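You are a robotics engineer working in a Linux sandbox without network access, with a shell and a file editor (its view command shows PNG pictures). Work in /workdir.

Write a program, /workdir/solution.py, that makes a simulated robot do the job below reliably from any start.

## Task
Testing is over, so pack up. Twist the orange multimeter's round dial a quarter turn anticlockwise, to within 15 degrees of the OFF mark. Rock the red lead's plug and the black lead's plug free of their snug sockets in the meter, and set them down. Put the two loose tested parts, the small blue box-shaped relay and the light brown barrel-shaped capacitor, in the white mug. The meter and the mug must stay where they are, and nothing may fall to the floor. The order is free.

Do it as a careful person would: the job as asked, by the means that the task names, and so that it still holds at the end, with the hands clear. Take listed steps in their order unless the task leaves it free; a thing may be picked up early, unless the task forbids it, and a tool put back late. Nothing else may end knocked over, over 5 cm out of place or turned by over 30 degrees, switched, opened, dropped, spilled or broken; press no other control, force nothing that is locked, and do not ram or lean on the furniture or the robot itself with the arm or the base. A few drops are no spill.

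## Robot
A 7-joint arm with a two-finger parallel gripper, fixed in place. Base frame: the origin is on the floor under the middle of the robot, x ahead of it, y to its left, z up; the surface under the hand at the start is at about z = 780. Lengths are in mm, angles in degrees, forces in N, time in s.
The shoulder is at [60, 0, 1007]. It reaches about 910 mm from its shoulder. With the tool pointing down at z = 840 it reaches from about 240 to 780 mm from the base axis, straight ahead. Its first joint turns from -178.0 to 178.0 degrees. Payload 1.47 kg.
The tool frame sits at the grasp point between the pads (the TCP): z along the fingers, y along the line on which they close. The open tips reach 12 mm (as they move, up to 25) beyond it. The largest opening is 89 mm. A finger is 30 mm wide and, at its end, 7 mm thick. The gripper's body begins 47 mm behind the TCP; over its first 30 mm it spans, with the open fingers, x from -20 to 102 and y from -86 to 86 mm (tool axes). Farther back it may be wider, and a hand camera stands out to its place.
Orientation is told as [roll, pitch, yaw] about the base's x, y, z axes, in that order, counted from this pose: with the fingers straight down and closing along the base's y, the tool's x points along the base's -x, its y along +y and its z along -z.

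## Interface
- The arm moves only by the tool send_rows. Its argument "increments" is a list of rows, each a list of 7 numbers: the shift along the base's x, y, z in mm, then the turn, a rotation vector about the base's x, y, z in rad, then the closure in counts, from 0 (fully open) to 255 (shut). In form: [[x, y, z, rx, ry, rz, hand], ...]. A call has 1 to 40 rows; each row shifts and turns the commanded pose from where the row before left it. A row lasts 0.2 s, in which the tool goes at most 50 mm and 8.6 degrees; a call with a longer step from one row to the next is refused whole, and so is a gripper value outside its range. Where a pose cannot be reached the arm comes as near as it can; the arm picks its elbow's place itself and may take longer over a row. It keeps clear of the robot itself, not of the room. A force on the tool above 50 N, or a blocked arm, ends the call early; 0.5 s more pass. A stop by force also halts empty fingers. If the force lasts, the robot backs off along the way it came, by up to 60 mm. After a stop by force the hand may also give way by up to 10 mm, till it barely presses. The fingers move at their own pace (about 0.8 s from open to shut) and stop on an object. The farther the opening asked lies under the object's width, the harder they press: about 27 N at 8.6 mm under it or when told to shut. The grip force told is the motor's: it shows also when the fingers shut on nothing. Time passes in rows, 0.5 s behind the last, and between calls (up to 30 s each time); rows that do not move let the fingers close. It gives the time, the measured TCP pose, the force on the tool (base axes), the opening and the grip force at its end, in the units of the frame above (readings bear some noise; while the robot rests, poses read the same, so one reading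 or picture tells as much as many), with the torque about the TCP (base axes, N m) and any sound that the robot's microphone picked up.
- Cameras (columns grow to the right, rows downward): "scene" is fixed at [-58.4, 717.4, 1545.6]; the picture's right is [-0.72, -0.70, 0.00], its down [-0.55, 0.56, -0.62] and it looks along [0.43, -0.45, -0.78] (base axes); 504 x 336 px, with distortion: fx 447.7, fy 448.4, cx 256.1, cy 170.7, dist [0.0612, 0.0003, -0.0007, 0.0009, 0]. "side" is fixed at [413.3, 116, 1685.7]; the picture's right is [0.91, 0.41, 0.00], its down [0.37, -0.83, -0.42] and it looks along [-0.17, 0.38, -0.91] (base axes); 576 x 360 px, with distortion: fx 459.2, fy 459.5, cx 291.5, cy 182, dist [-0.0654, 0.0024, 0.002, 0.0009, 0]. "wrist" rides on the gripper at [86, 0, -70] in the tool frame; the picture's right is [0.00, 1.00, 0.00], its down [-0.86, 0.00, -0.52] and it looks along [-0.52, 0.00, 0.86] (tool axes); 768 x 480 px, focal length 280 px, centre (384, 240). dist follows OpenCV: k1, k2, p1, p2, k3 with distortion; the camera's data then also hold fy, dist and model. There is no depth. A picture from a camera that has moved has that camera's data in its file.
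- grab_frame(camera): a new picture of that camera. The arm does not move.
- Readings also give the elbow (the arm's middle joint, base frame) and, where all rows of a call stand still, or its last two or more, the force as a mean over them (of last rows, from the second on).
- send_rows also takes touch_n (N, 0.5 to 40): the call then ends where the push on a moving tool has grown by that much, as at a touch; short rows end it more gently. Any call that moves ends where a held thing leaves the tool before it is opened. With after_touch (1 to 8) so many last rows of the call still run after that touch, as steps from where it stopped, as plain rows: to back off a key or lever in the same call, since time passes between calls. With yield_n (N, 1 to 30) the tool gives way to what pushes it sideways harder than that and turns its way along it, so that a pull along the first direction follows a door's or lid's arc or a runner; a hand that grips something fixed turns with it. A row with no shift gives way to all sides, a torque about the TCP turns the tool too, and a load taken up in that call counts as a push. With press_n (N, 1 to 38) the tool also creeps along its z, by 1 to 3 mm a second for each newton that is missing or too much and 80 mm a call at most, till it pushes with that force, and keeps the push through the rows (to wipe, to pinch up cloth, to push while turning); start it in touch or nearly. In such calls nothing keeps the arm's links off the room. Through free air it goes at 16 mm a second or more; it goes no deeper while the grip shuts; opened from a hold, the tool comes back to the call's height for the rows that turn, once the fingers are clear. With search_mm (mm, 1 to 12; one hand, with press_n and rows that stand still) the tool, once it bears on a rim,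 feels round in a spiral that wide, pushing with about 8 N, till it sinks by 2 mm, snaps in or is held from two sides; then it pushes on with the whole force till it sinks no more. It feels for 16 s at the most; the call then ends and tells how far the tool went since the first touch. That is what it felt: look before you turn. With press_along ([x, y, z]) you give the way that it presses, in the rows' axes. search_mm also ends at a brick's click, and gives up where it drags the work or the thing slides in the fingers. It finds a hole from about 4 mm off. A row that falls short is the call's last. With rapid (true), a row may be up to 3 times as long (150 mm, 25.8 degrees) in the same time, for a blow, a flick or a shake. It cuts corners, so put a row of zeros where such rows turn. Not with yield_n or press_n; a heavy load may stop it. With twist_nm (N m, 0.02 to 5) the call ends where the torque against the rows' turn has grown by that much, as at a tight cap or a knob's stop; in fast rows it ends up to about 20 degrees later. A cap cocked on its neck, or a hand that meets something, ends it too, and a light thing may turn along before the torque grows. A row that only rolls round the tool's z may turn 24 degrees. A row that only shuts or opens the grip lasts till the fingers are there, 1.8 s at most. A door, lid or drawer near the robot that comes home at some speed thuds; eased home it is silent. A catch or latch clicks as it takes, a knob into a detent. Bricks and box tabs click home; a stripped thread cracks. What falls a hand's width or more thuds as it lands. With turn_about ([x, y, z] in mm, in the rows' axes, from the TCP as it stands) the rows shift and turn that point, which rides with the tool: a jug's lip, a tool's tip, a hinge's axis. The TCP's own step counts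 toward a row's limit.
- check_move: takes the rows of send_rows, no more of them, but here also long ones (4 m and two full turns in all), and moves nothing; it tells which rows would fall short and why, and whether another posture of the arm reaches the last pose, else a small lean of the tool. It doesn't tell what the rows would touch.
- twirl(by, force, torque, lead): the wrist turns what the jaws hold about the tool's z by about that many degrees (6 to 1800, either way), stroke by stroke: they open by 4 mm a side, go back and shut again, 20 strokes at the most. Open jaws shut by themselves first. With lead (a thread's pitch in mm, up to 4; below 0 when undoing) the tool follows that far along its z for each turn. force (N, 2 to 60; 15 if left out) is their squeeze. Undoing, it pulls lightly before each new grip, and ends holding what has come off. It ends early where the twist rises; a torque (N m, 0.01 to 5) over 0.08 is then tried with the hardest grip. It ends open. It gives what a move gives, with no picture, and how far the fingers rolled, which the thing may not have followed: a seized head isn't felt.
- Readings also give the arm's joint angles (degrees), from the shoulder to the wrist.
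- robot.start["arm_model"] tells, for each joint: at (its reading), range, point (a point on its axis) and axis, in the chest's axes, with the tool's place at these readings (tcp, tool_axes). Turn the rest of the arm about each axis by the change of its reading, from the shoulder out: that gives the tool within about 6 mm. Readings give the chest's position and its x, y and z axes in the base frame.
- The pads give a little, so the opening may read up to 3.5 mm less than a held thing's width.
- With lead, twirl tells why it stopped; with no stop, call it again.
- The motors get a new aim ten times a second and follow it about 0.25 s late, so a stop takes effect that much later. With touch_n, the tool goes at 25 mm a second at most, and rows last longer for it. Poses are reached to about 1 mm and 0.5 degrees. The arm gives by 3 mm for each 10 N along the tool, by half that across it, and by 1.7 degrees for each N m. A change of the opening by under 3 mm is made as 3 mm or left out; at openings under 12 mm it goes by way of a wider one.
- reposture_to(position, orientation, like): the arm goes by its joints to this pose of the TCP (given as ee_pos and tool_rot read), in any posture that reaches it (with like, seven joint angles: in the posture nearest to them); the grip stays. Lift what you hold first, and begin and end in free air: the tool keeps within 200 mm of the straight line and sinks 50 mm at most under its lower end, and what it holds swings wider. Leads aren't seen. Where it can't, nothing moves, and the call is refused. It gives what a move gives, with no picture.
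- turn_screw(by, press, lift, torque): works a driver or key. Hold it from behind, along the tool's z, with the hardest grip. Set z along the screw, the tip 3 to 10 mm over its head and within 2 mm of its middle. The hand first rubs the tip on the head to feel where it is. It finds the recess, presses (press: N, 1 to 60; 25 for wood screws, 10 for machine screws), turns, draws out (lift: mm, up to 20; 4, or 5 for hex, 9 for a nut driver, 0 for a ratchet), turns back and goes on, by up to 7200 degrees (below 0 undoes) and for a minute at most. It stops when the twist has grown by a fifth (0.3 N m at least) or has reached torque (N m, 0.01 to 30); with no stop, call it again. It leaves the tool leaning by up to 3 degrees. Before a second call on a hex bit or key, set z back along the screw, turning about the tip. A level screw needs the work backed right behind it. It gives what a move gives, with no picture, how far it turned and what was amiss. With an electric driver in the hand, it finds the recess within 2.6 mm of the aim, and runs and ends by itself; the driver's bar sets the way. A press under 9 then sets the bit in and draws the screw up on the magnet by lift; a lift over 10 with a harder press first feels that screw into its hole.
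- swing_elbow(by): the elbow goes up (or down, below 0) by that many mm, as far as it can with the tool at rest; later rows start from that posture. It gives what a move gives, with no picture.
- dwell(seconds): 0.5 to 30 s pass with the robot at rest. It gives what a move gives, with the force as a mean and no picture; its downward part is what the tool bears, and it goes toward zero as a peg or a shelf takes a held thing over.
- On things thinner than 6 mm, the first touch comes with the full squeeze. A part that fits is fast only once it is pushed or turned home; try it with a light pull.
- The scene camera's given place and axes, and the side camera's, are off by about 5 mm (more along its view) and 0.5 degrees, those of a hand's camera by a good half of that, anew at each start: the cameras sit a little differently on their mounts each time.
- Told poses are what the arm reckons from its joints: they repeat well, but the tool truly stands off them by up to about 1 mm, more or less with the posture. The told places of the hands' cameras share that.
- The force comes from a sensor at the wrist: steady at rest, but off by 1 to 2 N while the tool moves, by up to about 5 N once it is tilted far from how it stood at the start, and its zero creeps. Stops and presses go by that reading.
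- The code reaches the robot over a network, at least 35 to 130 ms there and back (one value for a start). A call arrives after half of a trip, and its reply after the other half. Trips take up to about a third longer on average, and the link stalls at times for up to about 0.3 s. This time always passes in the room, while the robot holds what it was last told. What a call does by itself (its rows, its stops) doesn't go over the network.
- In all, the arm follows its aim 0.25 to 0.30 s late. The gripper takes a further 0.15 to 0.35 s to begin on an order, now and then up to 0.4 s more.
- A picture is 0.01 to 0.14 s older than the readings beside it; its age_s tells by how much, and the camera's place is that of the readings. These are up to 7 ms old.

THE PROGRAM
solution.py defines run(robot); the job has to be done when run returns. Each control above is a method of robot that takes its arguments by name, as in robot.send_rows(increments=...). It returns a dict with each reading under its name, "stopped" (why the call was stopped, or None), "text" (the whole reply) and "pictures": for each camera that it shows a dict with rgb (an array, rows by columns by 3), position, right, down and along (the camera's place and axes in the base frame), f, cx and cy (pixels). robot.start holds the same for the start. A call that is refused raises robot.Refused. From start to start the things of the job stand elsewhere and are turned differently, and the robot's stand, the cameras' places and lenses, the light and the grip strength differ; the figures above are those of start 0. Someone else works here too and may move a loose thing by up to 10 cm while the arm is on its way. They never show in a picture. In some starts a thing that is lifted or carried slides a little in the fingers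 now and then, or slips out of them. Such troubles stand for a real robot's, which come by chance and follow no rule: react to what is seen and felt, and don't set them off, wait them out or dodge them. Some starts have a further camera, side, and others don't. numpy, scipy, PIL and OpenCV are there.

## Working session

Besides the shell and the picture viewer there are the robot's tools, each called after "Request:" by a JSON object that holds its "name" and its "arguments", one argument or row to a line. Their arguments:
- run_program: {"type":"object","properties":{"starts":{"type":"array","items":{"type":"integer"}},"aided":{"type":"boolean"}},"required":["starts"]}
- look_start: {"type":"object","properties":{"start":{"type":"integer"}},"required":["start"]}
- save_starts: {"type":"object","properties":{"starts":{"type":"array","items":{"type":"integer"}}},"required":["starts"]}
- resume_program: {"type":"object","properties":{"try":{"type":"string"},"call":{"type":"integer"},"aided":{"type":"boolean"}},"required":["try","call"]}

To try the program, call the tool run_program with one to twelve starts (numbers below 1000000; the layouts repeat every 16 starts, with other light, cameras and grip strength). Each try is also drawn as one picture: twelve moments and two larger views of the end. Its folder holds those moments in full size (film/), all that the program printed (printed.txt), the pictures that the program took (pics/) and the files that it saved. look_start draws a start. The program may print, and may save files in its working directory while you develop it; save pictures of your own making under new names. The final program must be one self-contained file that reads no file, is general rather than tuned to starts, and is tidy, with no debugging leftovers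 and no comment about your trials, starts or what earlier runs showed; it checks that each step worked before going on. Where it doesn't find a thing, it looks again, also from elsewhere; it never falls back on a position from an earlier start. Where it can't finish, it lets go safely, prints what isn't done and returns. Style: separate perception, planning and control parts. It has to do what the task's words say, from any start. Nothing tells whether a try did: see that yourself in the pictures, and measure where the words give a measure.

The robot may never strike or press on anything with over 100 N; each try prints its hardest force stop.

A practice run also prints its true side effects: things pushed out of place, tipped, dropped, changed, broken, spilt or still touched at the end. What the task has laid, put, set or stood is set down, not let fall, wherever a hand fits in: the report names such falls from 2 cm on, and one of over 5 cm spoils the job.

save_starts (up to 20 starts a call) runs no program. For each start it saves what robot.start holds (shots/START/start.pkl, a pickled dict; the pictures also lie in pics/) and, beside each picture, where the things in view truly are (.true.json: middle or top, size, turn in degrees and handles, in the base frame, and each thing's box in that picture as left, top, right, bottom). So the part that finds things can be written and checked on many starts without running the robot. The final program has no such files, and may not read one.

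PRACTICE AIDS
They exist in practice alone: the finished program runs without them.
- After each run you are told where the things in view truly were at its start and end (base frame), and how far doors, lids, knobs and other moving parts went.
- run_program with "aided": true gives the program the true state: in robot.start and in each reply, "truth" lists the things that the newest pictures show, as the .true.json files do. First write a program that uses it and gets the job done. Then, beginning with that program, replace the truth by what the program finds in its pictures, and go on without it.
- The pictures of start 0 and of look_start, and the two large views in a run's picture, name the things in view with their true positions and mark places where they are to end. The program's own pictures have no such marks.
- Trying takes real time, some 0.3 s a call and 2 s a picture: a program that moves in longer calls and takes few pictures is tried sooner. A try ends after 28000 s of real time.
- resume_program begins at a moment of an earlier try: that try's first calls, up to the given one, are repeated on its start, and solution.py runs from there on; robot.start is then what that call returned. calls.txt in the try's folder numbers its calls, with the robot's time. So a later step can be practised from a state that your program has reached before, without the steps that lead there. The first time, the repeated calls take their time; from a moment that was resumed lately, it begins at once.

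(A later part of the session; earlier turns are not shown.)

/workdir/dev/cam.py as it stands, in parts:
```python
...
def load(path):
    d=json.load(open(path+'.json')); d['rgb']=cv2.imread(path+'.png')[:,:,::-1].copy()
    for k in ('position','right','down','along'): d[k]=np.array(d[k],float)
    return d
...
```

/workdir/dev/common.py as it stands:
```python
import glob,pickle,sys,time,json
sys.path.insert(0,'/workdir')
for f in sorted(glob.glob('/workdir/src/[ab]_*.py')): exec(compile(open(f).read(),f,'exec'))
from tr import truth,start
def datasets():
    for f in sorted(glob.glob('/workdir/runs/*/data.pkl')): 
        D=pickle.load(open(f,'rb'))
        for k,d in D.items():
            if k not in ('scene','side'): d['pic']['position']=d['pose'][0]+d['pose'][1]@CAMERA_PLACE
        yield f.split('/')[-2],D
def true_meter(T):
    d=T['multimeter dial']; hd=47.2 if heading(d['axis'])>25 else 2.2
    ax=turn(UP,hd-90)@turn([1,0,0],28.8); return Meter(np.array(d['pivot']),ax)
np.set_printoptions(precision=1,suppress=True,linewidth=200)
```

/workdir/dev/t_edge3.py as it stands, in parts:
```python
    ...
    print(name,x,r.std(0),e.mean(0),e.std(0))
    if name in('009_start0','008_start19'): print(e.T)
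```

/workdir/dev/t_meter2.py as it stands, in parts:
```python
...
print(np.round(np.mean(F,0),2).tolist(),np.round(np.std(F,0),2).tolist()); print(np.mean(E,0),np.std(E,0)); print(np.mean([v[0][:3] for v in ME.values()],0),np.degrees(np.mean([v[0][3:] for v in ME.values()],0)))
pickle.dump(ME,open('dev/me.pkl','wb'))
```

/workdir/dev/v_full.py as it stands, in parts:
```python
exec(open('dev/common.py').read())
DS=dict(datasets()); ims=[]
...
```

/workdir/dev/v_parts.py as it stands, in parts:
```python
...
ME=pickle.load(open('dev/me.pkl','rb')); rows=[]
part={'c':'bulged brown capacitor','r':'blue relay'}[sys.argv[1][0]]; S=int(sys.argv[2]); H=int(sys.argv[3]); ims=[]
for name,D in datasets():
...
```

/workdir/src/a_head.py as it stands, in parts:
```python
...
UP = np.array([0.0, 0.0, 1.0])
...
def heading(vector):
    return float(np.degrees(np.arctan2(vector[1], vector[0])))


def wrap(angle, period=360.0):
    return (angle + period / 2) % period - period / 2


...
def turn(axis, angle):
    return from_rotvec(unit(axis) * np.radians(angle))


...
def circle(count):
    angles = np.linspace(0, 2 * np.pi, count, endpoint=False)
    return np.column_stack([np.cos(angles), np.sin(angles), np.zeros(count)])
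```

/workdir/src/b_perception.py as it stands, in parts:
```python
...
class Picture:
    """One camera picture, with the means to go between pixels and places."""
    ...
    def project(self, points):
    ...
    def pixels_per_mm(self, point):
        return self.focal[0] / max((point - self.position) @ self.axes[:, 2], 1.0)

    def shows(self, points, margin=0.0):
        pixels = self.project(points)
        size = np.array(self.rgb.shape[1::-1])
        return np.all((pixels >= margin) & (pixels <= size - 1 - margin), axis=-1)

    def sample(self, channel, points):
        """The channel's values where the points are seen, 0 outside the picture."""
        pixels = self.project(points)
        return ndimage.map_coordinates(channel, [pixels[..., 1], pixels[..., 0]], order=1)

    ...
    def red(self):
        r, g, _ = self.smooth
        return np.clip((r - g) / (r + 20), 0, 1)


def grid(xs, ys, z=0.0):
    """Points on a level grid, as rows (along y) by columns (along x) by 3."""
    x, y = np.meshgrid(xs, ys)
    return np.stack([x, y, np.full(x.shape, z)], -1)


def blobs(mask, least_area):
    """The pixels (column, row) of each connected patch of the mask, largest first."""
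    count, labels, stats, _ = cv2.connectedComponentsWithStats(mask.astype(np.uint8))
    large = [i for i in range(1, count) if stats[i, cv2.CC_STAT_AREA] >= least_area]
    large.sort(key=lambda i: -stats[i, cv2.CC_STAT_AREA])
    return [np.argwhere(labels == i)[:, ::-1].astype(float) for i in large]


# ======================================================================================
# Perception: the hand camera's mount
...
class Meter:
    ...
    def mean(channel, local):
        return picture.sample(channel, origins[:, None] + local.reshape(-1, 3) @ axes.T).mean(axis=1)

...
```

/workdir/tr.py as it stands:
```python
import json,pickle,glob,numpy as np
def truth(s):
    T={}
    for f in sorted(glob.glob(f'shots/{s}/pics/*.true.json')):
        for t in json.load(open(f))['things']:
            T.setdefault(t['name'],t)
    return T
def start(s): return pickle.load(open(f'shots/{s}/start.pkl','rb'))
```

View /workdir/m0.png

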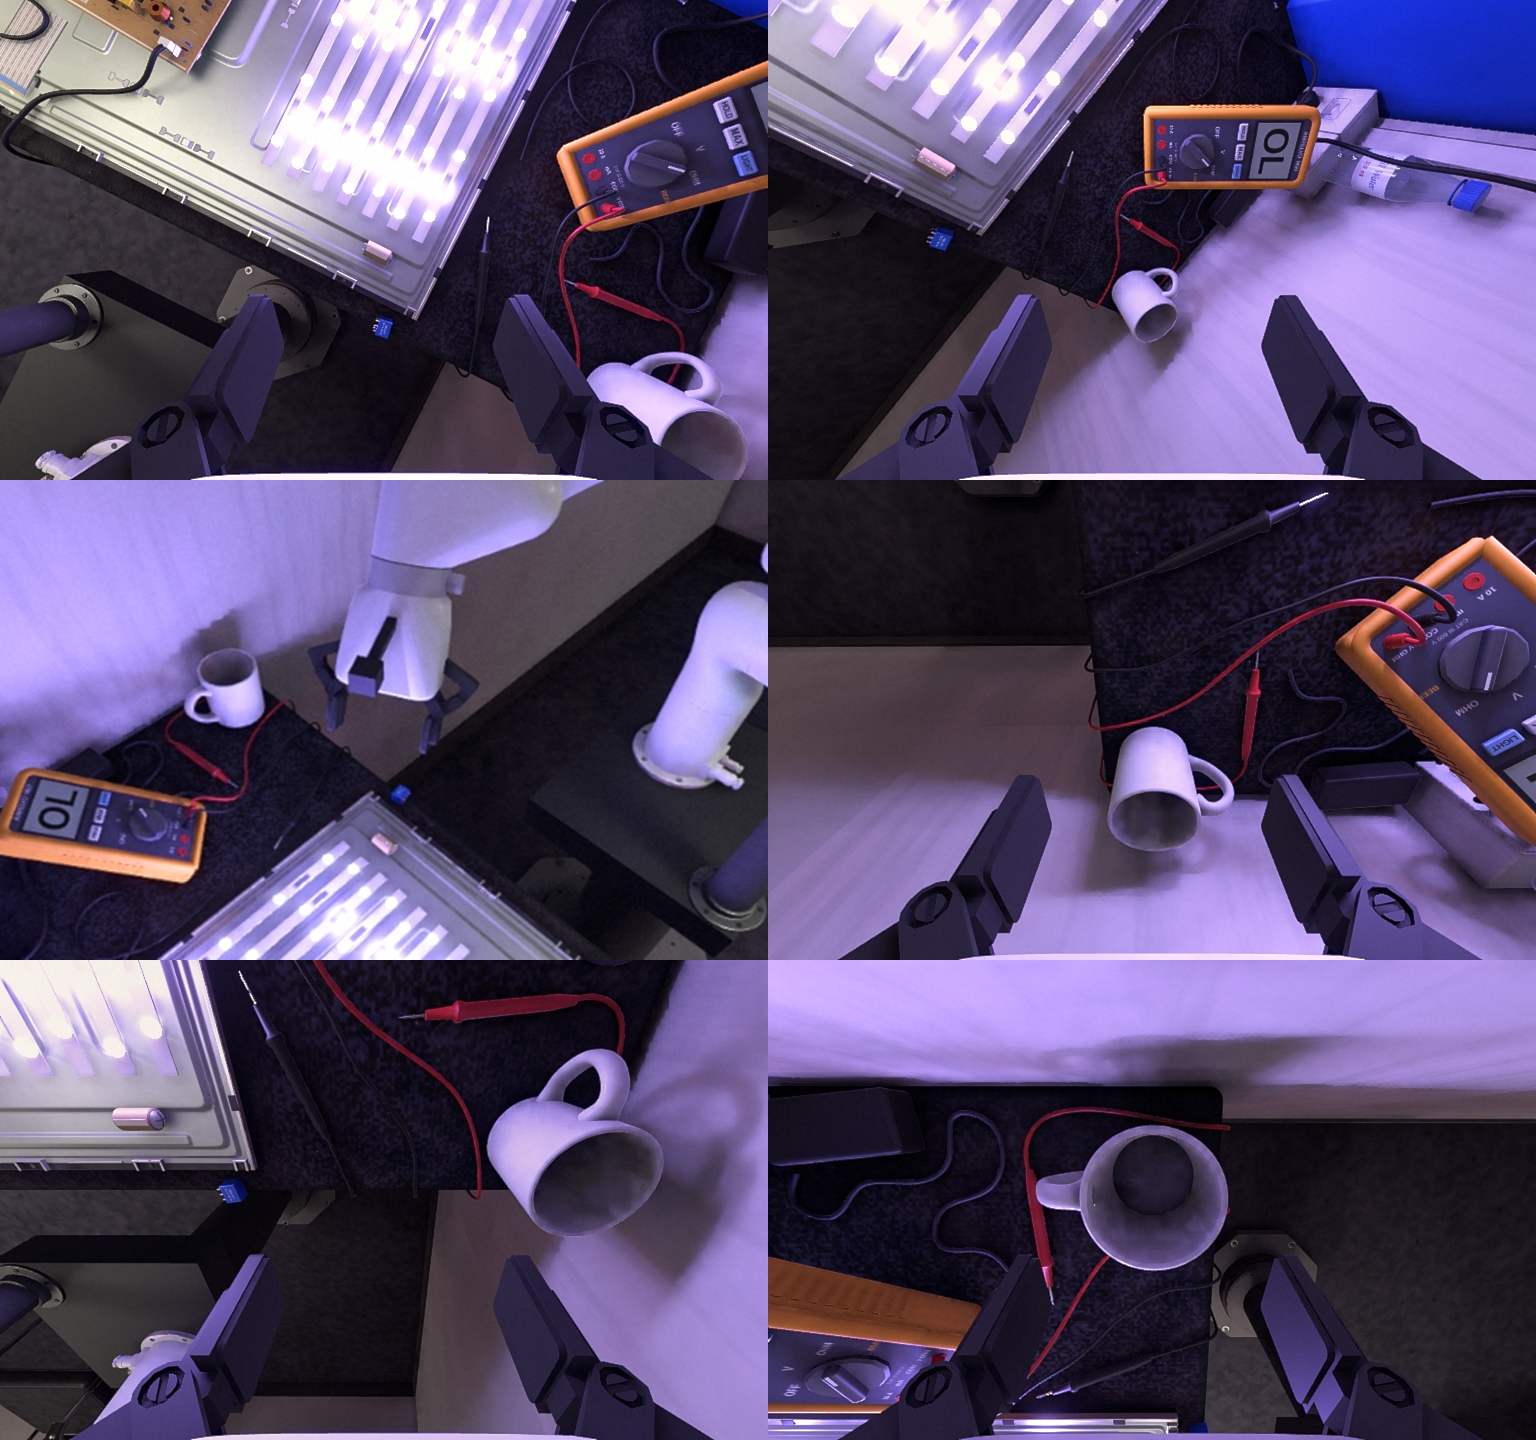

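```bash
cd /workdir && cat > dev/t_col.py <<'EOF'
exec(open('dev/common.py').read())
ME=pickle.load(open('dev/me.pkl','rb'))
cyl=np.vstack([np.c_[np.full(16,x),9*circle(16)[:,:2]] for x in(-13,13)])
import matplotlib
matplotlib.use('Agg'); import matplotlib.pyplot as plt
ks=['scene','side','m0','s0','g1','c0','c1','r0']; fig,ax=plt.subplots(2,4,figsize=(16,8))
for k,a in zip(ks,ax.ravel()):
  for name,D in datasets():
    if k not in D: continue
    p=Picture(D[k]['pic'],ME[name][0] if k not in('scene','side') else None); t=D['r1']['truth']['bulged brown capacitor']; c=np.array(t['centre'])
    if not p.shows(c,15): continue
    def mask(s):
        m=np.zeros(p.rgb.shape[:2],np.uint8); cv2.fillConvexPoly(m,cv2.convexHull(np.round(p.project(c+s*cyl@turn(UP,t['yaw']).T)).astype(np.int32)),1); return m>0
    r,g,b=p.smooth; A=(r-g)/(r+g+40); C=(r-b)/(r+b+40); ring=mask(2.2)&~mask(1.5); ins=mask(.8)
    A0,C0=np.median(A[ring]),np.median(C[ring]); print(k,name,np.round([A0,C0],2).tolist()) if name=='009_start0' else 0
    for m,col in((ring,'b'),(ins,'r')):
        i=np.random.choice(m.sum(),60); a.plot(A[m][i]-A0,C[m][i]-C0,col+'.',ms=2)
  a.set_title(k); a.set_xlim(-.1,.25); a.set_ylim(-.2,.4); a.grid()
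plt.tight_layout(); plt.savefig('m0.png',dpi=80)
EOF
python dev/t_col.py
```

```text
Traceback (most recent call last):
  File "/workdir/dev/t_col.py", line 4, in <module>
    import matplotlib
ModuleNotFoundError: No module named 'matplotlib'
```

View /workdir/m0.png

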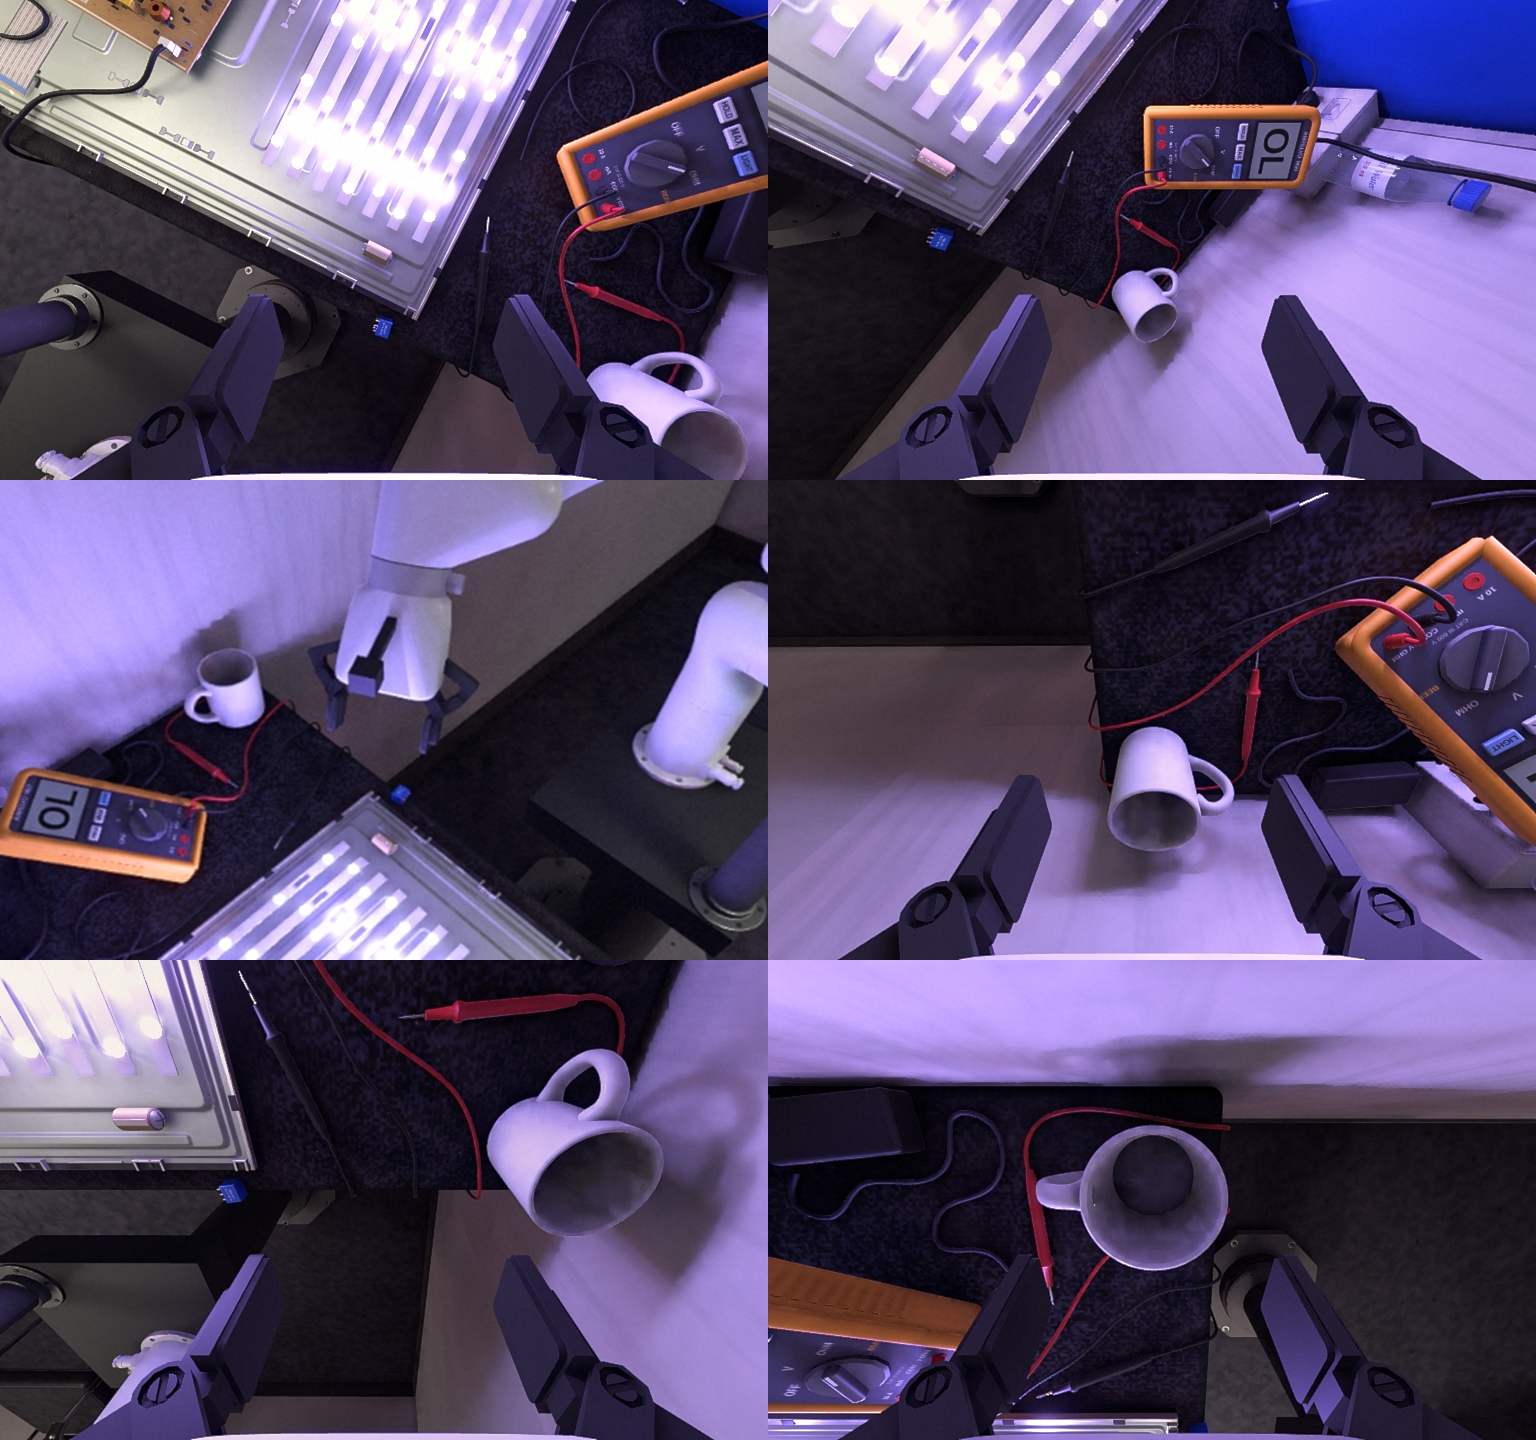

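```bash
cd /workdir && python - <<'EOF'
s=open('dev/t_col.py').read()
s=s.replace("import matplotlib\nmatplotlib.use('Agg'); import matplotlib.pyplot as plt\n","").replace("fig,ax=plt.subplots(2,4,figsize=(16,8))","ax=[np.full((300,300,3),255,np.uint8) for k in ks]; P=lambda x,y:(int((x+.1)/.3*300),int(300-(y+.2)/.5*300))").replace("ax.ravel()","ax")
s=s.replace("a.plot(A[m][i]-A0,C[m][i]-C0,col+'.',ms=2)","[cv2.circle(a,P(x,y),1,(255,0,0) if col=='b' else (0,0,255),-1) for x,y in zip(A[m][i]-A0,C[m][i]-C0)]")
s=s[:s.index("  a.set_title")]+"""  cv2.putText(a,k,(5,20),0,.6,0)
  for v in np.arange(-.2,.31,.05): cv2.line(a,P(v,-1),P(v,1),(200,200,200) if abs(v)>.01 else 0); cv2.line(a,P(-1,v),P(1,v),(200,200,200) if abs(v)>.01 else 0)
cv2.imwrite('m0.png',np.vstack([np.hstack(ax[:4]),np.hstack(ax[4:])]))
"""
open('dev/t_col.py','w').write(s)
EOF
python dev/t_col.py && echo made
```

```text
scene 009_start0 [0.019999999552965164, -0.12999999523162842]
side 009_start0 [0.03999999910593033, -0.07000000029802322]
m0 009_start0 [0.03999999910593033, -0.09000000357627869]
s0 009_start0 [0.03999999910593033, -0.10000000149011612]
g1 009_start0 [0.019999999552965164, -0.019999999552965164]
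c0 009_start0 [0.05000000074505806, -0.12999999523162842]
c1 009_start0 [0.03999999910593033, -0.11999999731779099]
r0 009_start0 [0.05000000074505806, -0.15000000596046448]
made
```

View /workdir/m0.png

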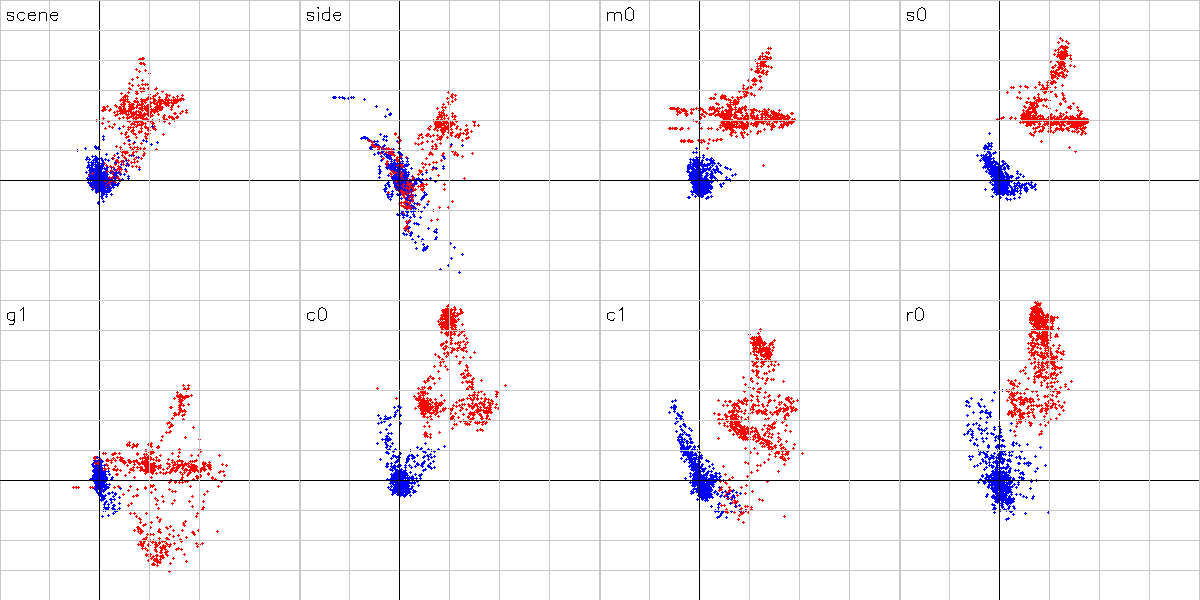

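```bash
cd /workdir && cat >> src/a_model.py <<'EOF'

MUG_RADIUS, MUG_WALL, MUG_HEIGHT = 39.0, 4.0, 95.0


@dataclass(frozen=True)
class PartKind:
    name: str
    colour: str         # the Picture's mask that shows it
    stances: tuple      # its outline's corners for each way it can rest, long side along x
    grips: tuple        # headings of the jaws' line, from x, best first
    width: float        # between the jaws


def box(size):
    return np.array([[x, y, z] for x in (-1, 1) for y in (-1, 1) for z in (-1, 1)]) * np.array(size) / 2


def barrel(radius, length):
    return np.vstack([radius * circle(24) + UP * end * length / 2 for end in (-1, 1)])


RELAY = PartKind("relay", "blue", (box([19, 15, 15]), box([15, 15, 19])), (0.0, 90.0), 19.0)
CAPACITOR = PartKind("capacitor", "tan", (barrel(9, 28)[:, ::-1], barrel(9, 28)), (90.0,), 18.0)
EOF
python - <<'EOF'
p='/workdir/src/b_perception.py'; s=open(p).read()
s=s.replace('''        return np.clip((r - g) / (r + 20), 0, 1)
''','''        return np.clip((r - g) / (r + 20), 0, 1)

    @cached_property
    def warmth(self):
        """Reddishness, set against the colour cast of the picture's lighter half."""
        r, g, b = self.smooth
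        warmth = (r - g) / (r + g + 40) + 0.35 * (r - b) / (r + b + 40)
        return warmth - np.clip(np.median(warmth[self.light >= np.median(self.light)]), -0.03, 0.03)

    @cached_property
    def tan(self):
        return (self.warmth > 0.04) & (self.light > 35)

    @cached_property
    def blue(self):
        r, g, b = self.smooth
        return ((b - r) / (b + 30) > 0.42) & (g > r)
''')
open(p,'w').write(s)
EOF
cat > src/b_things.py <<'EOF'


# ======================================================================================
# Perception: the loose parts
# ======================================================================================

@dataclass
class Part:
    kind: PartKind
    middle: np.ndarray
    yaw: float = 0.0
    stance: int = 0

    @property
    def corners(self):
        return self.middle + self.kind.stances[self.stance] @ turn(UP, self.yaw).T

    @property
    def height(self):
        return float(np.ptp(self.kind.stances[self.stance][:, 2]))


def _hull_area(pixels):
    return cv2.contourArea(cv2.convexHull(pixels.astype(np.float32)))


def spot_parts(picture, kind, height):
    """(score, place, pixels) of each patch that may be the part lying at about this height, best first."""
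    mask = cv2.morphologyEx(getattr(picture, kind.colour).astype(np.uint8), cv2.MORPH_OPEN, np.ones((3, 3)))
    mask = cv2.morphologyEx(mask, cv2.MORPH_CLOSE, np.ones((3, 3)))
    found = []
    for pixels in blobs(mask, 20):
        place = picture.place(pixels.mean(axis=0), height)
        if place is None:
            continue
        outlines = [picture.project(Part(kind, place, yaw).corners) for yaw in (0, 45, 90, 135)]
        size = len(pixels) / np.mean([_hull_area(outline) for outline in outlines])
        if not 0.3 < size < 1.8:
            continue
        filling = min(len(pixels) / _hull_area(pixels), 1.0)
        length = max(cv2.minAreaRect(pixels.astype(np.float32))[1])
        stretch = max(length / max(max(cv2.minAreaRect(o.astype(np.float32))[1]) for o in outlines), 1.0)
        alone = 1 - picture.sample(mask.astype(np.float32), place + 28 * circle(32)).mean()
        score = min(size / 0.7, 1.0, 1.2 / size) * filling * alone ** 3 / stretch ** 3
        if kind.colour == "tan":
            columns, rows = pixels.astype(int).T
            score *= np.mean(picture.warmth[rows, columns] < 0.2) ** 3
        if score > 0.4:
            found.append((score, place, pixels))
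    return sorted(found, key=lambda item: -item[0])


def fit_part(kind, views, guess, height_trust=30.0):
    """Fits the part's outline to its patches, given as (picture, pixels); also gives the misfit in mm."""
    ways = circle(24)[:, :2].T
    extents = [(pixels @ ways).max(axis=0) for _, pixels in views]

    def residuals(x, stance):
        corners = Part(kind, x[:3], x[3], stance).corners
        gaps = [((picture.project(corners) @ ways).max(axis=0) + x[4] - extent) / picture.pixels_per_mm(guess)
                for (picture, _), extent in zip(views, extents)]
        return np.r_[np.concatenate(gaps), (x[2] - guess[2]) / height_trust, 2 * x[4]]

    fits = [(least_squares(residuals, np.r_[guess, yaw, 0.0], args=(stance,), loss="soft_l1", f_scale=0.5), stance)
            for stance in range(len(kind.stances)) for yaw in (0.0, 45.0, 90.0, 135.0)]
    fit, stance = min(fits, key=lambda item: item[0].cost * (1 + item[1]))
    return Part(kind, fit.x[:3], wrap(fit.x[3], 180), stance), float(np.sqrt(np.mean(fit.fun ** 2)))
EOF
cat > dev/t_spot.py <<'EOF'
exec(open('dev/common.py').read())
ME=pickle.load(open('dev/me.pkl','rb')); N={RELAY.name:'blue relay',CAPACITOR.name:'bulged brown capacitor'}
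items=[(f'shot{s}',k,Picture(p),truth(s)) for s in range(16) for k,p in start(s)['pictures'].items()]
items+=[(name,k,Picture(d['pic'],ME[name][0] if k not in('scene','side') else None),D['r1']['truth']) for name,D in datasets() for k,d in D.items()]
for kind in (RELAY,CAPACITOR):
    st={}; t=time.time()
    for name,k,p,T in items:
        if N[kind.name] not in T: continue
        c=np.array(T[N[kind.name]]['centre']); m=true_meter(T); F=spot_parts(p,kind,795); a=st.setdefault(k,[[],[]])
        good=[f for f in F if np.linalg.norm((f[1]-c)[:2])<30]
        if p.shows(c,10): a[0].append(round(good[0][0],2) if good else 0)
        a[1]+=[(round(f[0],2),*np.round(((f[1]-m.origin)@turn(UP,heading(m.back)-47.2))[:2]+[426,629],-1).astype(int).tolist()) for f in F if np.linalg.norm((f[1]-c)[:2])>=30]
    print(kind.name,(time.time()-t)/len(items))
    for k,a in st.items(): print(' ',k,[float(v) for v in sorted(a[0])][:8],len(a[0]),'FALSE',len(a[1]),[(float(x[0]),)+x[1:] for x in sorted(a[1])[::-1][:5]])
EOF
python dev/t_spot.py
```

```text
relay 0.007436331949735943
  scene [0.55, 0.55, 0.69, 0.72, 0.7300000190734863, 0.8, 0.86, 0.88] 28 FALSE 12 [(0.91, 530, 640), (0.87, 530, 640), (0.76, 510, 630), (0.74, 530, 610), (0.64, 490, 730)]
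  wrist [0.68, 0.7, 0.7, 0.83, 0.84, 0.85, 0.85, 1.0] 11 FALSE 8 [(1.0, 530, 740), (1.0, 530, 700), (1.0, 520, 720), (0.8100000023841858, 120, 980), (0.79, 550, 720)]
  side [0.0, 0.0, 0.0, 0.0, 0.0, 0.0, 0.0, 0.0] 28 FALSE 12 [(1.0, 510, 650), (1.0, 500, 650), (0.8, 500, 670), (0.7, 490, 690), (0.57, 480, 660)]
  m0 [0.84, 0.8799999952316284, 1.0, 1.0, 1.0, 1.0, 1.0, 1.0] 10 FALSE 12 [(1.0, 560, 680), (1.0, 560, 680), (1.0, 560, 680), (1.0, 560, 680), (0.97, 560, 690)]
  m1 [] 0 FALSE 11 [(1.0, 520, 680), (1.0, 520, 680), (0.949999988079071, 520, 680), (0.9399999976158142, 520, 680), (0.93, 530, 680)]
  m2 [] 0 FALSE 12 [(1.0, 560, 660), (0.8999999761581421, 560, 660), (0.8999999761581421, 560, 660), (0.8799999952316284, 560, 660), (0.8500000238418579, 560, 660)]
  m3 [] 0 FALSE 12 [(0.8600000143051147, 520, 670), (0.72, 510, 670), (0.65, 440, 880), (0.6399999856948853, 500, 650), (0.5799999833106995, 500, 650)]
  m4 [] 0 FALSE 12 [(0.8500000238418579, 510, 690), (0.8500000238418579, 490, 680), (0.8100000023841858, 490, 680), (0.800000011920929, 500, 690), (0.7699999809265137, 490, 680)]
  s0 [0.7400000095367432, 0.78, 0.8100000023841858, 0.8399999737739563, 0.8700000047683716, 0.9399999976158142, 0.949999988079071, 0.9800000190734863] 12 FALSE 16 [(1.0, 560, 720), (1.0, 560, 720), (1.0, 560, 720), (1.0, 560, 720), (1.0, 560, 720)]
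  g0 [] 0 FALSE 11 [(0.9900000095367432, 540, 780), (0.96, 540, 780), (0.92, 540, 780), (0.91, 530, 770), (0.8999999761581421, 540, 780)]
  g1 [0.9300000071525574, 0.949999988079071, 0.949999988079071, 0.9700000286102295, 1.0, 1.0, 1.0, 1.0] 12 FALSE 0 []
  g2 [0.0, 1.0, 1.0] 3 FALSE 0 []
  c0 [0.9599999785423279, 0.9700000286102295, 1.0, 1.0, 1.0, 1.0, 1.0, 1.0] 10 FALSE 0 []
  c1 [0.71, 0.9599999785423279, 0.9800000190734863, 0.9900000095367432, 0.9900000095367432, 1.0, 1.0, 1.0] 12 FALSE 1 [(0.57, 30, 1020)]
  r0 [0.9399999976158142, 0.9599999785423279, 0.9599999785423279, 0.9800000190734863, 0.9900000095367432, 0.9900000095367432, 1.0, 1.0] 12 FALSE 1 [(0.55, 40, 990)]
  r1 [0.8899999856948853, 0.9300000071525574, 0.9399999976158142, 0.949999988079071, 0.9599999785423279, 0.9800000190734863, 0.9900000095367432, 1.0] 12 FALSE 1 [(0.49, 50, 1000)]
capacitor 0.023777315491124204
  scene [0.0, 0.6, 0.76, 0.78, 0.95, 0.95, 1.0, 1.0] 28 FALSE 59 [(1.0, 730, 630), (1.0, 630, 400), (1.0, 350, 180), (0.99, 720, 630), (0.93, 460, -340)]
  wrist [0.72, 0.77, 0.94, 0.98, 0.98, 1.0, 1.0, 1.0] 12 FALSE 33 [(1.0, 720, 730), (1.0, 390, 560), (1.0, 370, 560), (0.98, 640, 440), (0.97, 650, 440)]
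  side [0.0, 0.0, 0.0, 0.0, 0.0, 0.0, 0.0, 0.0] 28 FALSE 50 [(1.0, 680, 730), (1.0, 640, 770), (0.97, 320, 250), (0.96, 600, 450), (0.95, -250, 570)]
  m0 [0.61, 0.64, 0.79, 0.8, 0.83, 0.87, 0.91, 0.93] 12 FALSE 24 [(0.96, 200, 280), (0.82, 710, 330), (0.78, 570, -20), (0.72, 590, 340), (0.71, 860, 340)]
  m1 [] 0 FALSE 24 [(0.67, 710, 620), (0.58, 930, 1090), (0.57, 1110, 1070), (0.56, 1290, 1200), (0.56, 900, 1060)]
  m2 [] 0 FALSE 3 [(0.81, 580, 290), (0.63, 560, 310), (0.43, 340, 680)]
  m3 [] 0 FALSE 3 [(0.54, 650, 410), (0.48, 290, 600), (0.41, 650, 390)]
  m4 [] 0 FALSE 12 [(0.69, 160, 610), (0.62, 220, 770), (0.57, 260, 1020), (0.54, 140, 620), (0.53, 270, 1340)]
  s0 [0.51, 0.75, 0.75, 0.77, 0.8, 0.82, 0.83, 0.84] 12 FALSE 8 [(0.92, 210, 230), (0.68, 750, 420), (0.6, 670, 430), (0.57, 740, 410), (0.54, 740, 400)]
  g0 [] 0 FALSE 14 [(0.89, 650, 440), (0.87, 340, 350), (0.83, 730, 380), (0.66, 650, 440), (0.63, 650, 440)]
  g1 [0.0, 0.0, 0.0, 0.41, 0.43, 0.46, 0.51, 0.51] 12 FALSE 14 [(0.86, 560, 400), (0.85, 600, 300), (0.77, 750, 350), (0.75, 640, 410), (0.69, 750, 330)]
  g2 [] 0 FALSE 4 [(0.77, 710, 380), (0.76, 520, 330), (0.42, 530, 330), (0.42, 310, 550)]
  c0 [0.0, 0.61, 0.64, 0.73, 0.75, 0.76, 0.76, 0.78] 12 FALSE 9 [(0.87, 160, 330), (0.85, 160, 340), (0.84, 160, 340), (0.83, 180, 330), (0.74, 190, 330)]
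  c1 [0.7, 0.74, 0.83, 0.92, 0.94, 0.94, 0.96, 0.97] 12 FALSE 5 [(0.46, 630, 600), (0.46, -90, 550), (0.43, 710, 450), (0.43, 350, 590), (0.42, 160, 180)]
  r0 [0.54, 0.63, 0.74, 0.83, 0.86, 0.87, 0.88, 0.9] 12 FALSE 6 [(0.91, 180, 280), (0.79, 200, 280), (0.58, 180, 270), (0.58, 120, 270), (0.46, 160, 250)]
  r1 [0.57, 0.67, 0.88, 0.9, 0.92, 0.93, 0.94, 0.96] 11 FALSE 2 [(0.43, 280, 270), (0.41, -180, 560)]
```

```bash
cd /workdir && cat > dev/v_mask.py <<'EOF'
exec(open('dev/common.py').read())
ME=pickle.load(open('dev/me.pkl','rb')); ims=[]; H=50
for k in sys.argv[1:]:
    a=[];b=[]
    for name,D in datasets():
        p=Picture(D[k]['pic'],ME[name][0] if k not in('scene','side') else None); c=np.array(D['r1']['truth']['bulged brown capacitor']['centre']); q=tuple(np.round(p.project(c)))
        w=np.clip((p.warmth+.04)*1200,0,255).astype(np.uint8); w=np.dstack([np.where(p.tan,255,w),w,w]).astype(np.uint8)
        a.append(cv2.getRectSubPix(p.rgb.astype(np.uint8),(2*H,2*H),q)); b.append(cv2.getRectSubPix(w,(2*H,2*H),q))
    ims+=[np.hstack(a),np.hstack(b)]
cv2.imwrite('m0.png',np.vstack(ims)[...,::-1])
EOF
python dev/v_mask.py c0 c1 g1 m0
```

```text
(no output)
```

View /workdir/m0.png

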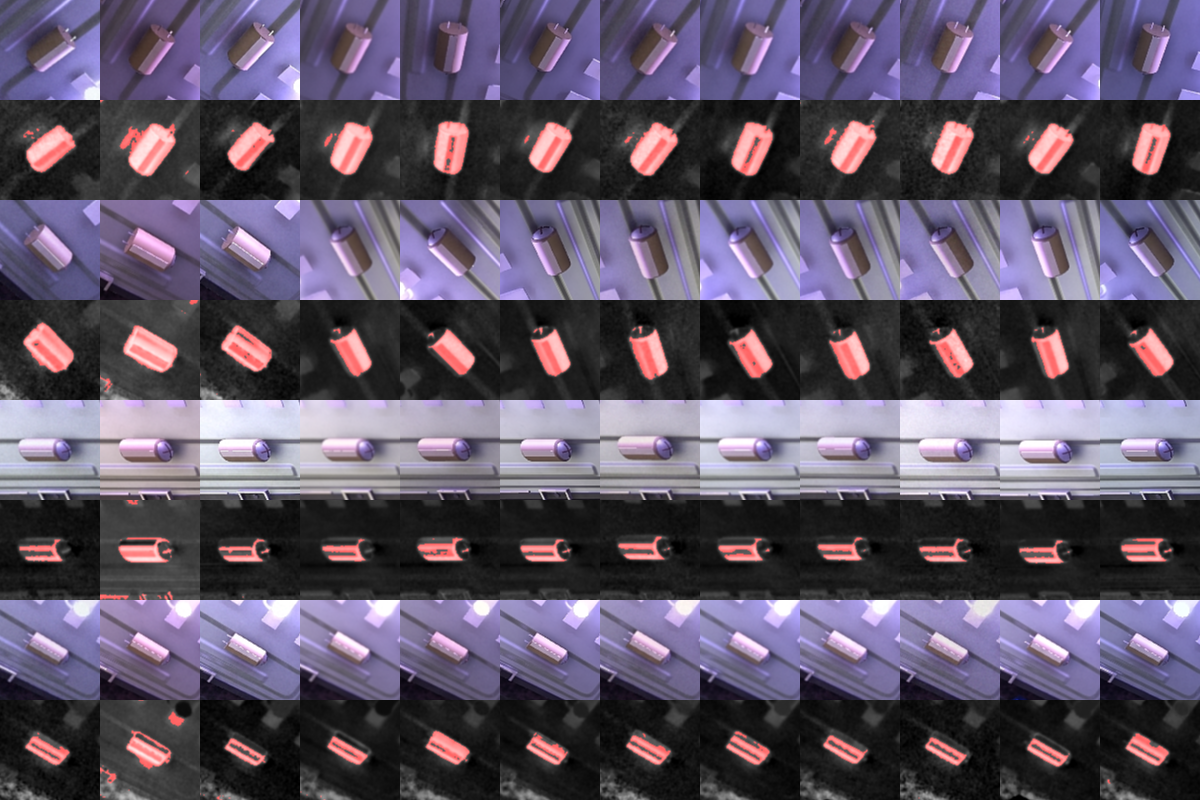

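```bash
cd /workdir && python - <<'EOF'
p='/workdir/src/b_perception.py'; s=open(p).read()
a=s.index('    @cached_property\n    def warmth'); b=s.index('def grid')
s=s[:a]+'''    @cached_property
    def warmth(self):
        r, g, b = self.smooth
        return (r - g) / (r + g + 40) + 0.35 * (r - b) / (r + b + 40)

    @cached_property
    def tan(self):
        """Warmer than its surroundings, which leaves out the camera's colour cast."""
        coded = np.clip(128 + 500 * self.warmth, 0, 255).astype(np.uint8)
        return (coded - cv2.medianBlur(coded, 101).astype(int) > 18) & (self.light > 35)

    @cached_property
    def blue(self):
        r, g, b = self.smooth
        return ((b - r) / (b + 30) > 0.42) & (g > r)


'''+s[b:]
open(p,'w').write(s)
p='/workdir/src/b_things.py'; s=open(p).read()
a=s.index('def spot_parts'); b=s.index('def fit_part')
s=s[:a]+'''def _patch_score(picture, kind, pixels, place):
    """From 0 to 1: how much the patch is like the part in size and shape, and stands alone."""
    def length(points):
        return max(cv2.minAreaRect(points.astype(np.float32))[1])

    outlines = [picture.project(Part(kind, place, yaw).corners) for yaw in (0, 45, 90, 135)]
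    area = max(_hull_area(pixels), len(pixels))
    size = area / np.mean([_hull_area(outline) for outline in outlines])
    stretch = max(length(pixels) / max(map(length, outlines)), 1.0)
    score = min(size / 0.7, 1.0, 1.2 / size) ** 2 * min(len(pixels) / area / 0.8, 1.0) / stretch ** 3

    around = place + 30 * circle(32)
    if kind.colour == "blue":
        return score * (1 - picture.sample(picture.blue.astype(float), around).mean()) ** 3
    columns, rows = pixels.astype(int).T
    warmth = picture.warmth[rows, columns]
    contrast = np.percentile(warmth, 70) - np.percentile(picture.sample(picture.warmth, around), 85)
    return score * np.clip(contrast / 0.05, 0, 1) * np.mean(warmth < 0.25) ** 3


def spot_parts(picture, kind, height):
    """(score, place, pixels) of each patch that may be the part lying at about this height, best first."""
    mask = getattr(picture, kind.colour).astype(np.uint8)
    for operation, size in ((cv2.MORPH_CLOSE, 3), (cv2.MORPH_OPEN, 3), (cv2.MORPH_CLOSE, 5)):
        mask = cv2.morphologyEx(mask, operation, np.ones((size, size)))
    found = []
    for pixels in blobs(mask, 20):
        place = picture.place(pixels.mean(axis=0), height)
        if place is not None:
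            found.append((_patch_score(picture, kind, pixels, place), place, pixels))
    return sorted((item for item in found if item[0] > 0.35), key=lambda item: -item[0])


'''+s[b:]
open(p,'w').write(s)
EOF
sed -i 's/\[float(v) for v in sorted(a\[0\])\]\[:8\]/[round(float(v),2) for v in sorted(a[0])][:6]/; s/(float(x\[0\]),)/(round(float(x[0]),2),)/; s/for kind in (RELAY,CAPACITOR)/for kind in (CAPACITOR,)/' dev/t_spot.py; python dev/t_spot.py
```

```text
capacitor 0.0327557691356592
  scene [0.0, 0.69, 0.7, 0.7, 0.73, 0.76] 28 FALSE 29 [(0.95, 650, 410), (0.95, 630, 400), (0.69, 720, 410), (0.69, 300, 630), (0.66, 360, 150)]
  wrist [0.69, 0.73, 0.86, 0.96, 0.98, 1.0] 12 FALSE 11 [(0.94, 640, 440), (0.89, 630, 450), (0.88, 630, 440), (0.88, -110, 720), (0.67, 830, 1000)]
  side [0.0, 0.0, 0.0, 0.0, 0.0, 0.0] 28 FALSE 24 [(1.0, 0, 1090), (1.0, 0, 1090), (0.95, 560, 250), (0.85, -240, 730), (0.83, -60, 520)]
  m0 [0.66, 0.7, 0.73, 0.74, 0.75, 0.75] 12 FALSE 13 [(0.94, 880, 950), (0.8, 880, 950), (0.8, 670, 410), (0.77, 890, 960), (0.76, 890, 960)]
  m1 [] 0 FALSE 3 [(0.46, 390, 1080), (0.42, 390, 1090), (0.37, 390, 1090)]
  m2 [] 0 FALSE 5 [(0.92, 580, 290), (0.54, 560, 320), (0.46, 580, 290), (0.44, 570, 290), (0.39, 560, 300)]
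  m3 [] 0 FALSE 0 []
  m4 [] 0 FALSE 2 [(0.61, -280, 1440), (0.45, -380, 1720)]
  s0 [0.55, 0.56, 0.57, 0.6, 0.63, 0.64] 12 FALSE 3 [(0.69, 660, 430), (0.54, 650, 420), (0.39, 650, 420)]
  g0 [] 0 FALSE 4 [(0.76, 650, 440), (0.58, 650, 440), (0.47, 640, 440), (0.39, 580, 350)]
  g1 [0.95, 0.98, 0.99, 1.0, 1.0, 1.0] 12 FALSE 7 [(0.73, 600, 300), (0.65, 640, 410), (0.63, 640, 410), (0.41, 640, 420), (0.4, 600, 300)]
  g2 [] 0 FALSE 1 [(0.38, 310, 560)]
  c0 [0.0, 0.0, 0.0, 0.0, 0.0, 0.45] 12 FALSE 2 [(0.41, 600, 350), (0.37, 290, 280)]
  c1 [0.59, 0.69, 0.72, 0.72, 0.73, 0.73] 12 FALSE 2 [(0.42, 160, 180), (0.38, -90, 550)]
  r0 [0.0, 0.0, 0.52, 0.59, 0.61, 0.63] 12 FALSE 1 [(0.62, 320, 320)]
  r1 [0.56, 0.66, 0.85, 1.0, 1.0, 1.0] 11 FALSE 2 [(0.81, -180, 560), (0.37, 200, 130)]
```

```bash
cd /workdir && python - <<'EOF'
p='/workdir/src/b_perception.py'; s=open(p).read()
a=s.index('    @cached_property\n    def tan'); b=s.index('def grid')
s=s[:a]+'''    @cached_property
    def tan(self):
        """Above 1 where it is warmer than its surroundings, which leaves out the colour cast."""
        coded = np.clip(128 + 500 * self.warmth, 0, 255).astype(np.uint8)
        return (coded - cv2.medianBlur(coded, 101).astype(np.float32)) / 18 * (self.light > 35)

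    @cached_property
    def blue(self):
        """Above 1 where it is deep blue."""
        r, g, b = self.smooth
        return (b - r) / (b + 30) / 0.42 * (g > r)


'''+s[b:]
open(p,'w').write(s)
p='/workdir/src/b_things.py'; s=open(p).read()
s=s.replace("min(size / 0.7, 1.0, 1.2 / size) ** 2","min(size / 0.7, 1.0, 1.4 / size) ** 2").replace("stretch = max(length(pixels) / max(map(length, outlines)), 1.0)","stretch = max(length(pixels) / max(map(length, outlines)) / 1.2, 1.0)")
s=s.replace("picture.sample(picture.blue.astype(float), around).mean()","np.mean(picture.sample(picture.blue, around) > 1)")
a=s.index('    mask = getattr(picture'); b=s.index('    return sorted((item')
s=s[:a]+'''    colour = getattr(picture, kind.colour)
    mask = (colour > 1).astype(np.uint8)
    for operation, size in ((cv2.MORPH_CLOSE, 3), (cv2.MORPH_OPEN, 3), (cv2.MORPH_CLOSE, 5)):
        mask = cv2.morphologyEx(mask, operation, np.ones((size, size)))
    found = []
    for pixels in blobs(mask, 20):
        place = picture.place(pixels.mean(axis=0), height)
        strength = _values(colour, pixels)
        core = pixels[strength >= 0.45 * np.percentile(strength, 75)]
        if place is not None:
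            found.append((_patch_score(picture, kind, core, place), place, core))
'''+s[b:]
s=s.replace('''    columns, rows = pixels.astype(int).T
    warmth = picture.warmth[rows, columns]
''','''    warmth = _values(picture.warmth, pixels)
''').replace('''def _hull_area''','''def _values(channel, pixels):
    return channel[pixels[:, 1].astype(int), pixels[:, 0].astype(int)]


def _hull_area''').replace("len(pixels) / area / 0.8","len(pixels) / area / 0.6")
open(p,'w').write(s)
EOF
python dev/t_spot.py
cat > dev/t_fit.py <<'EOF'
exec(open('dev/common.py').read())
ME=pickle.load(open('dev/me.pkl','rb'))
for kind,nm,ks in ((RELAY,'blue relay',('r0','r1')),(CAPACITOR,'bulged brown capacitor',('c0','c1'))):
  for name,D in datasets():
    T=D['r1']['truth'][nm]; c=np.array(T['centre']); V=[]
    for k in ks:
        p=Picture(D[k]['pic'],ME[name][0]); F=[f for f in spot_parts(p,kind,795) if np.linalg.norm(f[1]-c)<30]
        if F: V.append((p,F[0][2])); g=F[0][1]
    t=time.time(); part,mis=fit_part(kind,V,g); t=time.time()-t
    p1,m1=fit_part(kind,V[:1],part.middle+3,0.3)
    print(name,len(V),(part.middle-c)@turn(UP,T['yaw']),round(wrap(part.yaw-T['yaw'],180),1),part.stance,round(mis,2),round(t,2))
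EOF
python dev/t_fit.py
```

```text
capacitor 0.03320403266371342
  scene [0.0, 0.76, 1.0, 1.0, 1.0, 1.0] 28 FALSE 29 [(0.95, 650, 410), (0.95, 630, 400), (0.74, 290, 630), (0.69, 720, 410), (0.69, 300, 630)]
  wrist [1.0, 1.0, 1.0, 1.0, 1.0, 1.0] 12 FALSE 13 [(0.94, 640, 440), (0.89, 630, 450), (0.88, 630, 440), (0.88, -110, 720), (0.7, 200, 490)]
  side [0.0, 0.0, 0.0, 0.0, 0.0, 0.0] 28 FALSE 19 [(1.0, 0, 1090), (1.0, 0, 1090), (0.95, 560, 250), (0.71, 600, 460), (0.69, -240, 730)]
  m0 [1.0, 1.0, 1.0, 1.0, 1.0, 1.0] 12 FALSE 14 [(1.0, 890, 960), (1.0, 880, 950), (1.0, 880, 950), (0.93, 890, 960), (0.8, 670, 410)]
  m1 [] 0 FALSE 7 [(0.5, 390, 1080), (0.47, 390, 1090), (0.42, 1090, 710), (0.41, 390, 1050), (0.37, 390, 1090)]
  m2 [] 0 FALSE 8 [(1.0, 580, 290), (0.77, 560, 320), (0.65, 570, 290), (0.56, 570, 310), (0.46, 580, 290)]
  m3 [] 0 FALSE 0 []
  m4 [] 0 FALSE 2 [(0.56, -280, 1440), (0.38, -380, 1720)]
  s0 [1.0, 1.0, 1.0, 1.0, 1.0, 1.0] 12 FALSE 6 [(0.87, 660, 430), (0.55, 650, 420), (0.41, 670, 430), (0.4, 670, 420), (0.39, 670, 420)]
  g0 [] 0 FALSE 3 [(0.76, 650, 440), (0.58, 650, 440), (0.46, 640, 440)]
  g1 [1.0, 1.0, 1.0, 1.0, 1.0, 1.0] 12 FALSE 7 [(0.86, 640, 410), (0.73, 600, 300), (0.66, 640, 410), (0.57, 600, 300), (0.54, 600, 300)]
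  g2 [] 0 FALSE 2 [(0.53, 310, 560), (0.47, 620, 340)]
  c0 [0.97, 1.0, 1.0, 1.0, 1.0, 1.0] 12 FALSE 2 [(0.49, 290, 280), (0.41, 600, 350)]
  c1 [1.0, 1.0, 1.0, 1.0, 1.0, 1.0] 12 FALSE 2 [(0.62, 160, 180), (0.4, -90, 550)]
  r0 [1.0, 1.0, 1.0, 1.0, 1.0, 1.0] 12 FALSE 1 [(0.72, 320, 320)]
  r1 [1.0, 1.0, 1.0, 1.0, 1.0, 1.0] 11 FALSE 5 [(0.65, 270, 370), (0.65, 270, 370), (0.55, -180, 560), (0.39, 200, 130), (0.35, 190, 370)]
007_start12 2 [-1.6 -0.5  0.3] -89.1 0 0.44 0.04
007_start2 2 [-2.3 -0.8  1.3] 88.8 0 0.44 0.04
007_start3 2 [-1.2 -1.   0.5] 89.9 0 0.3 0.03
008_start19 2 [-2.2  0.2  0.2] -89.8 0 0.37 0.04
009_start0 2 [-2.1  0.3 -0.1] 89.2 0 0.4 0.04
009_start1 2 [-2.4 -0.1 -0.2] 88.6 0 0.27 0.05
009_start10 2 [-3.4 -0.1  1.1] -88.6 0 0.4 0.04
009_start15 2 [-2.1 -0.1  1. ] 89.9 0 0.35 0.04
009_start4 2 [-1.7 -1.   1.1] 89.6 0 0.27 0.06
009_start6 2 [-2.8 -0.7  0.2] -89.9 0 0.39 0.03
009_start7 2 [-1.8 -1.2  1.3] -89.1 0 0.3 0.04
009_start9 2 [-1.9  0.5  0.9] -88.7 0 0.25 0.04
007_start12 2 [-0.8  0.  -0.5] 1.7 0 0.6 0.06
007_start2 2 [-0.6  0.6  0.3] 0.9 0 0.53 0.07
007_start3 2 [-1.9 -1.2 -1.1] 1.2 0 1.06 0.07
008_start19 2 [-1.   0.1 -0.9] 1.5 0 0.8 0.08
009_start0 2 [-2.2  0.   0.6] 0.2 0 0.85 0.08
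009_start1 2 [-1.6 -0.6  0.1] 0.9 0 0.68 0.06
009_start10 2 [-1.8  1.1  0.4] 0.2 0 1.68 0.07
009_start15 2 [-1.9  0.2  1.1] 1.2 0 0.71 0.08
009_start4 2 [-2.9  0.7  1.3] 1.6 0 1.57 0.06
009_start6 2 [-2.6  0.   0.6] 2.0 0 0.69 0.08
009_start7 2 [-1.8 -0.6  1.8] 1.4 0 0.7 0.06
009_start9 2 [-1.8 -0.1  0.5] 0.2 0 0.69 0.06
```

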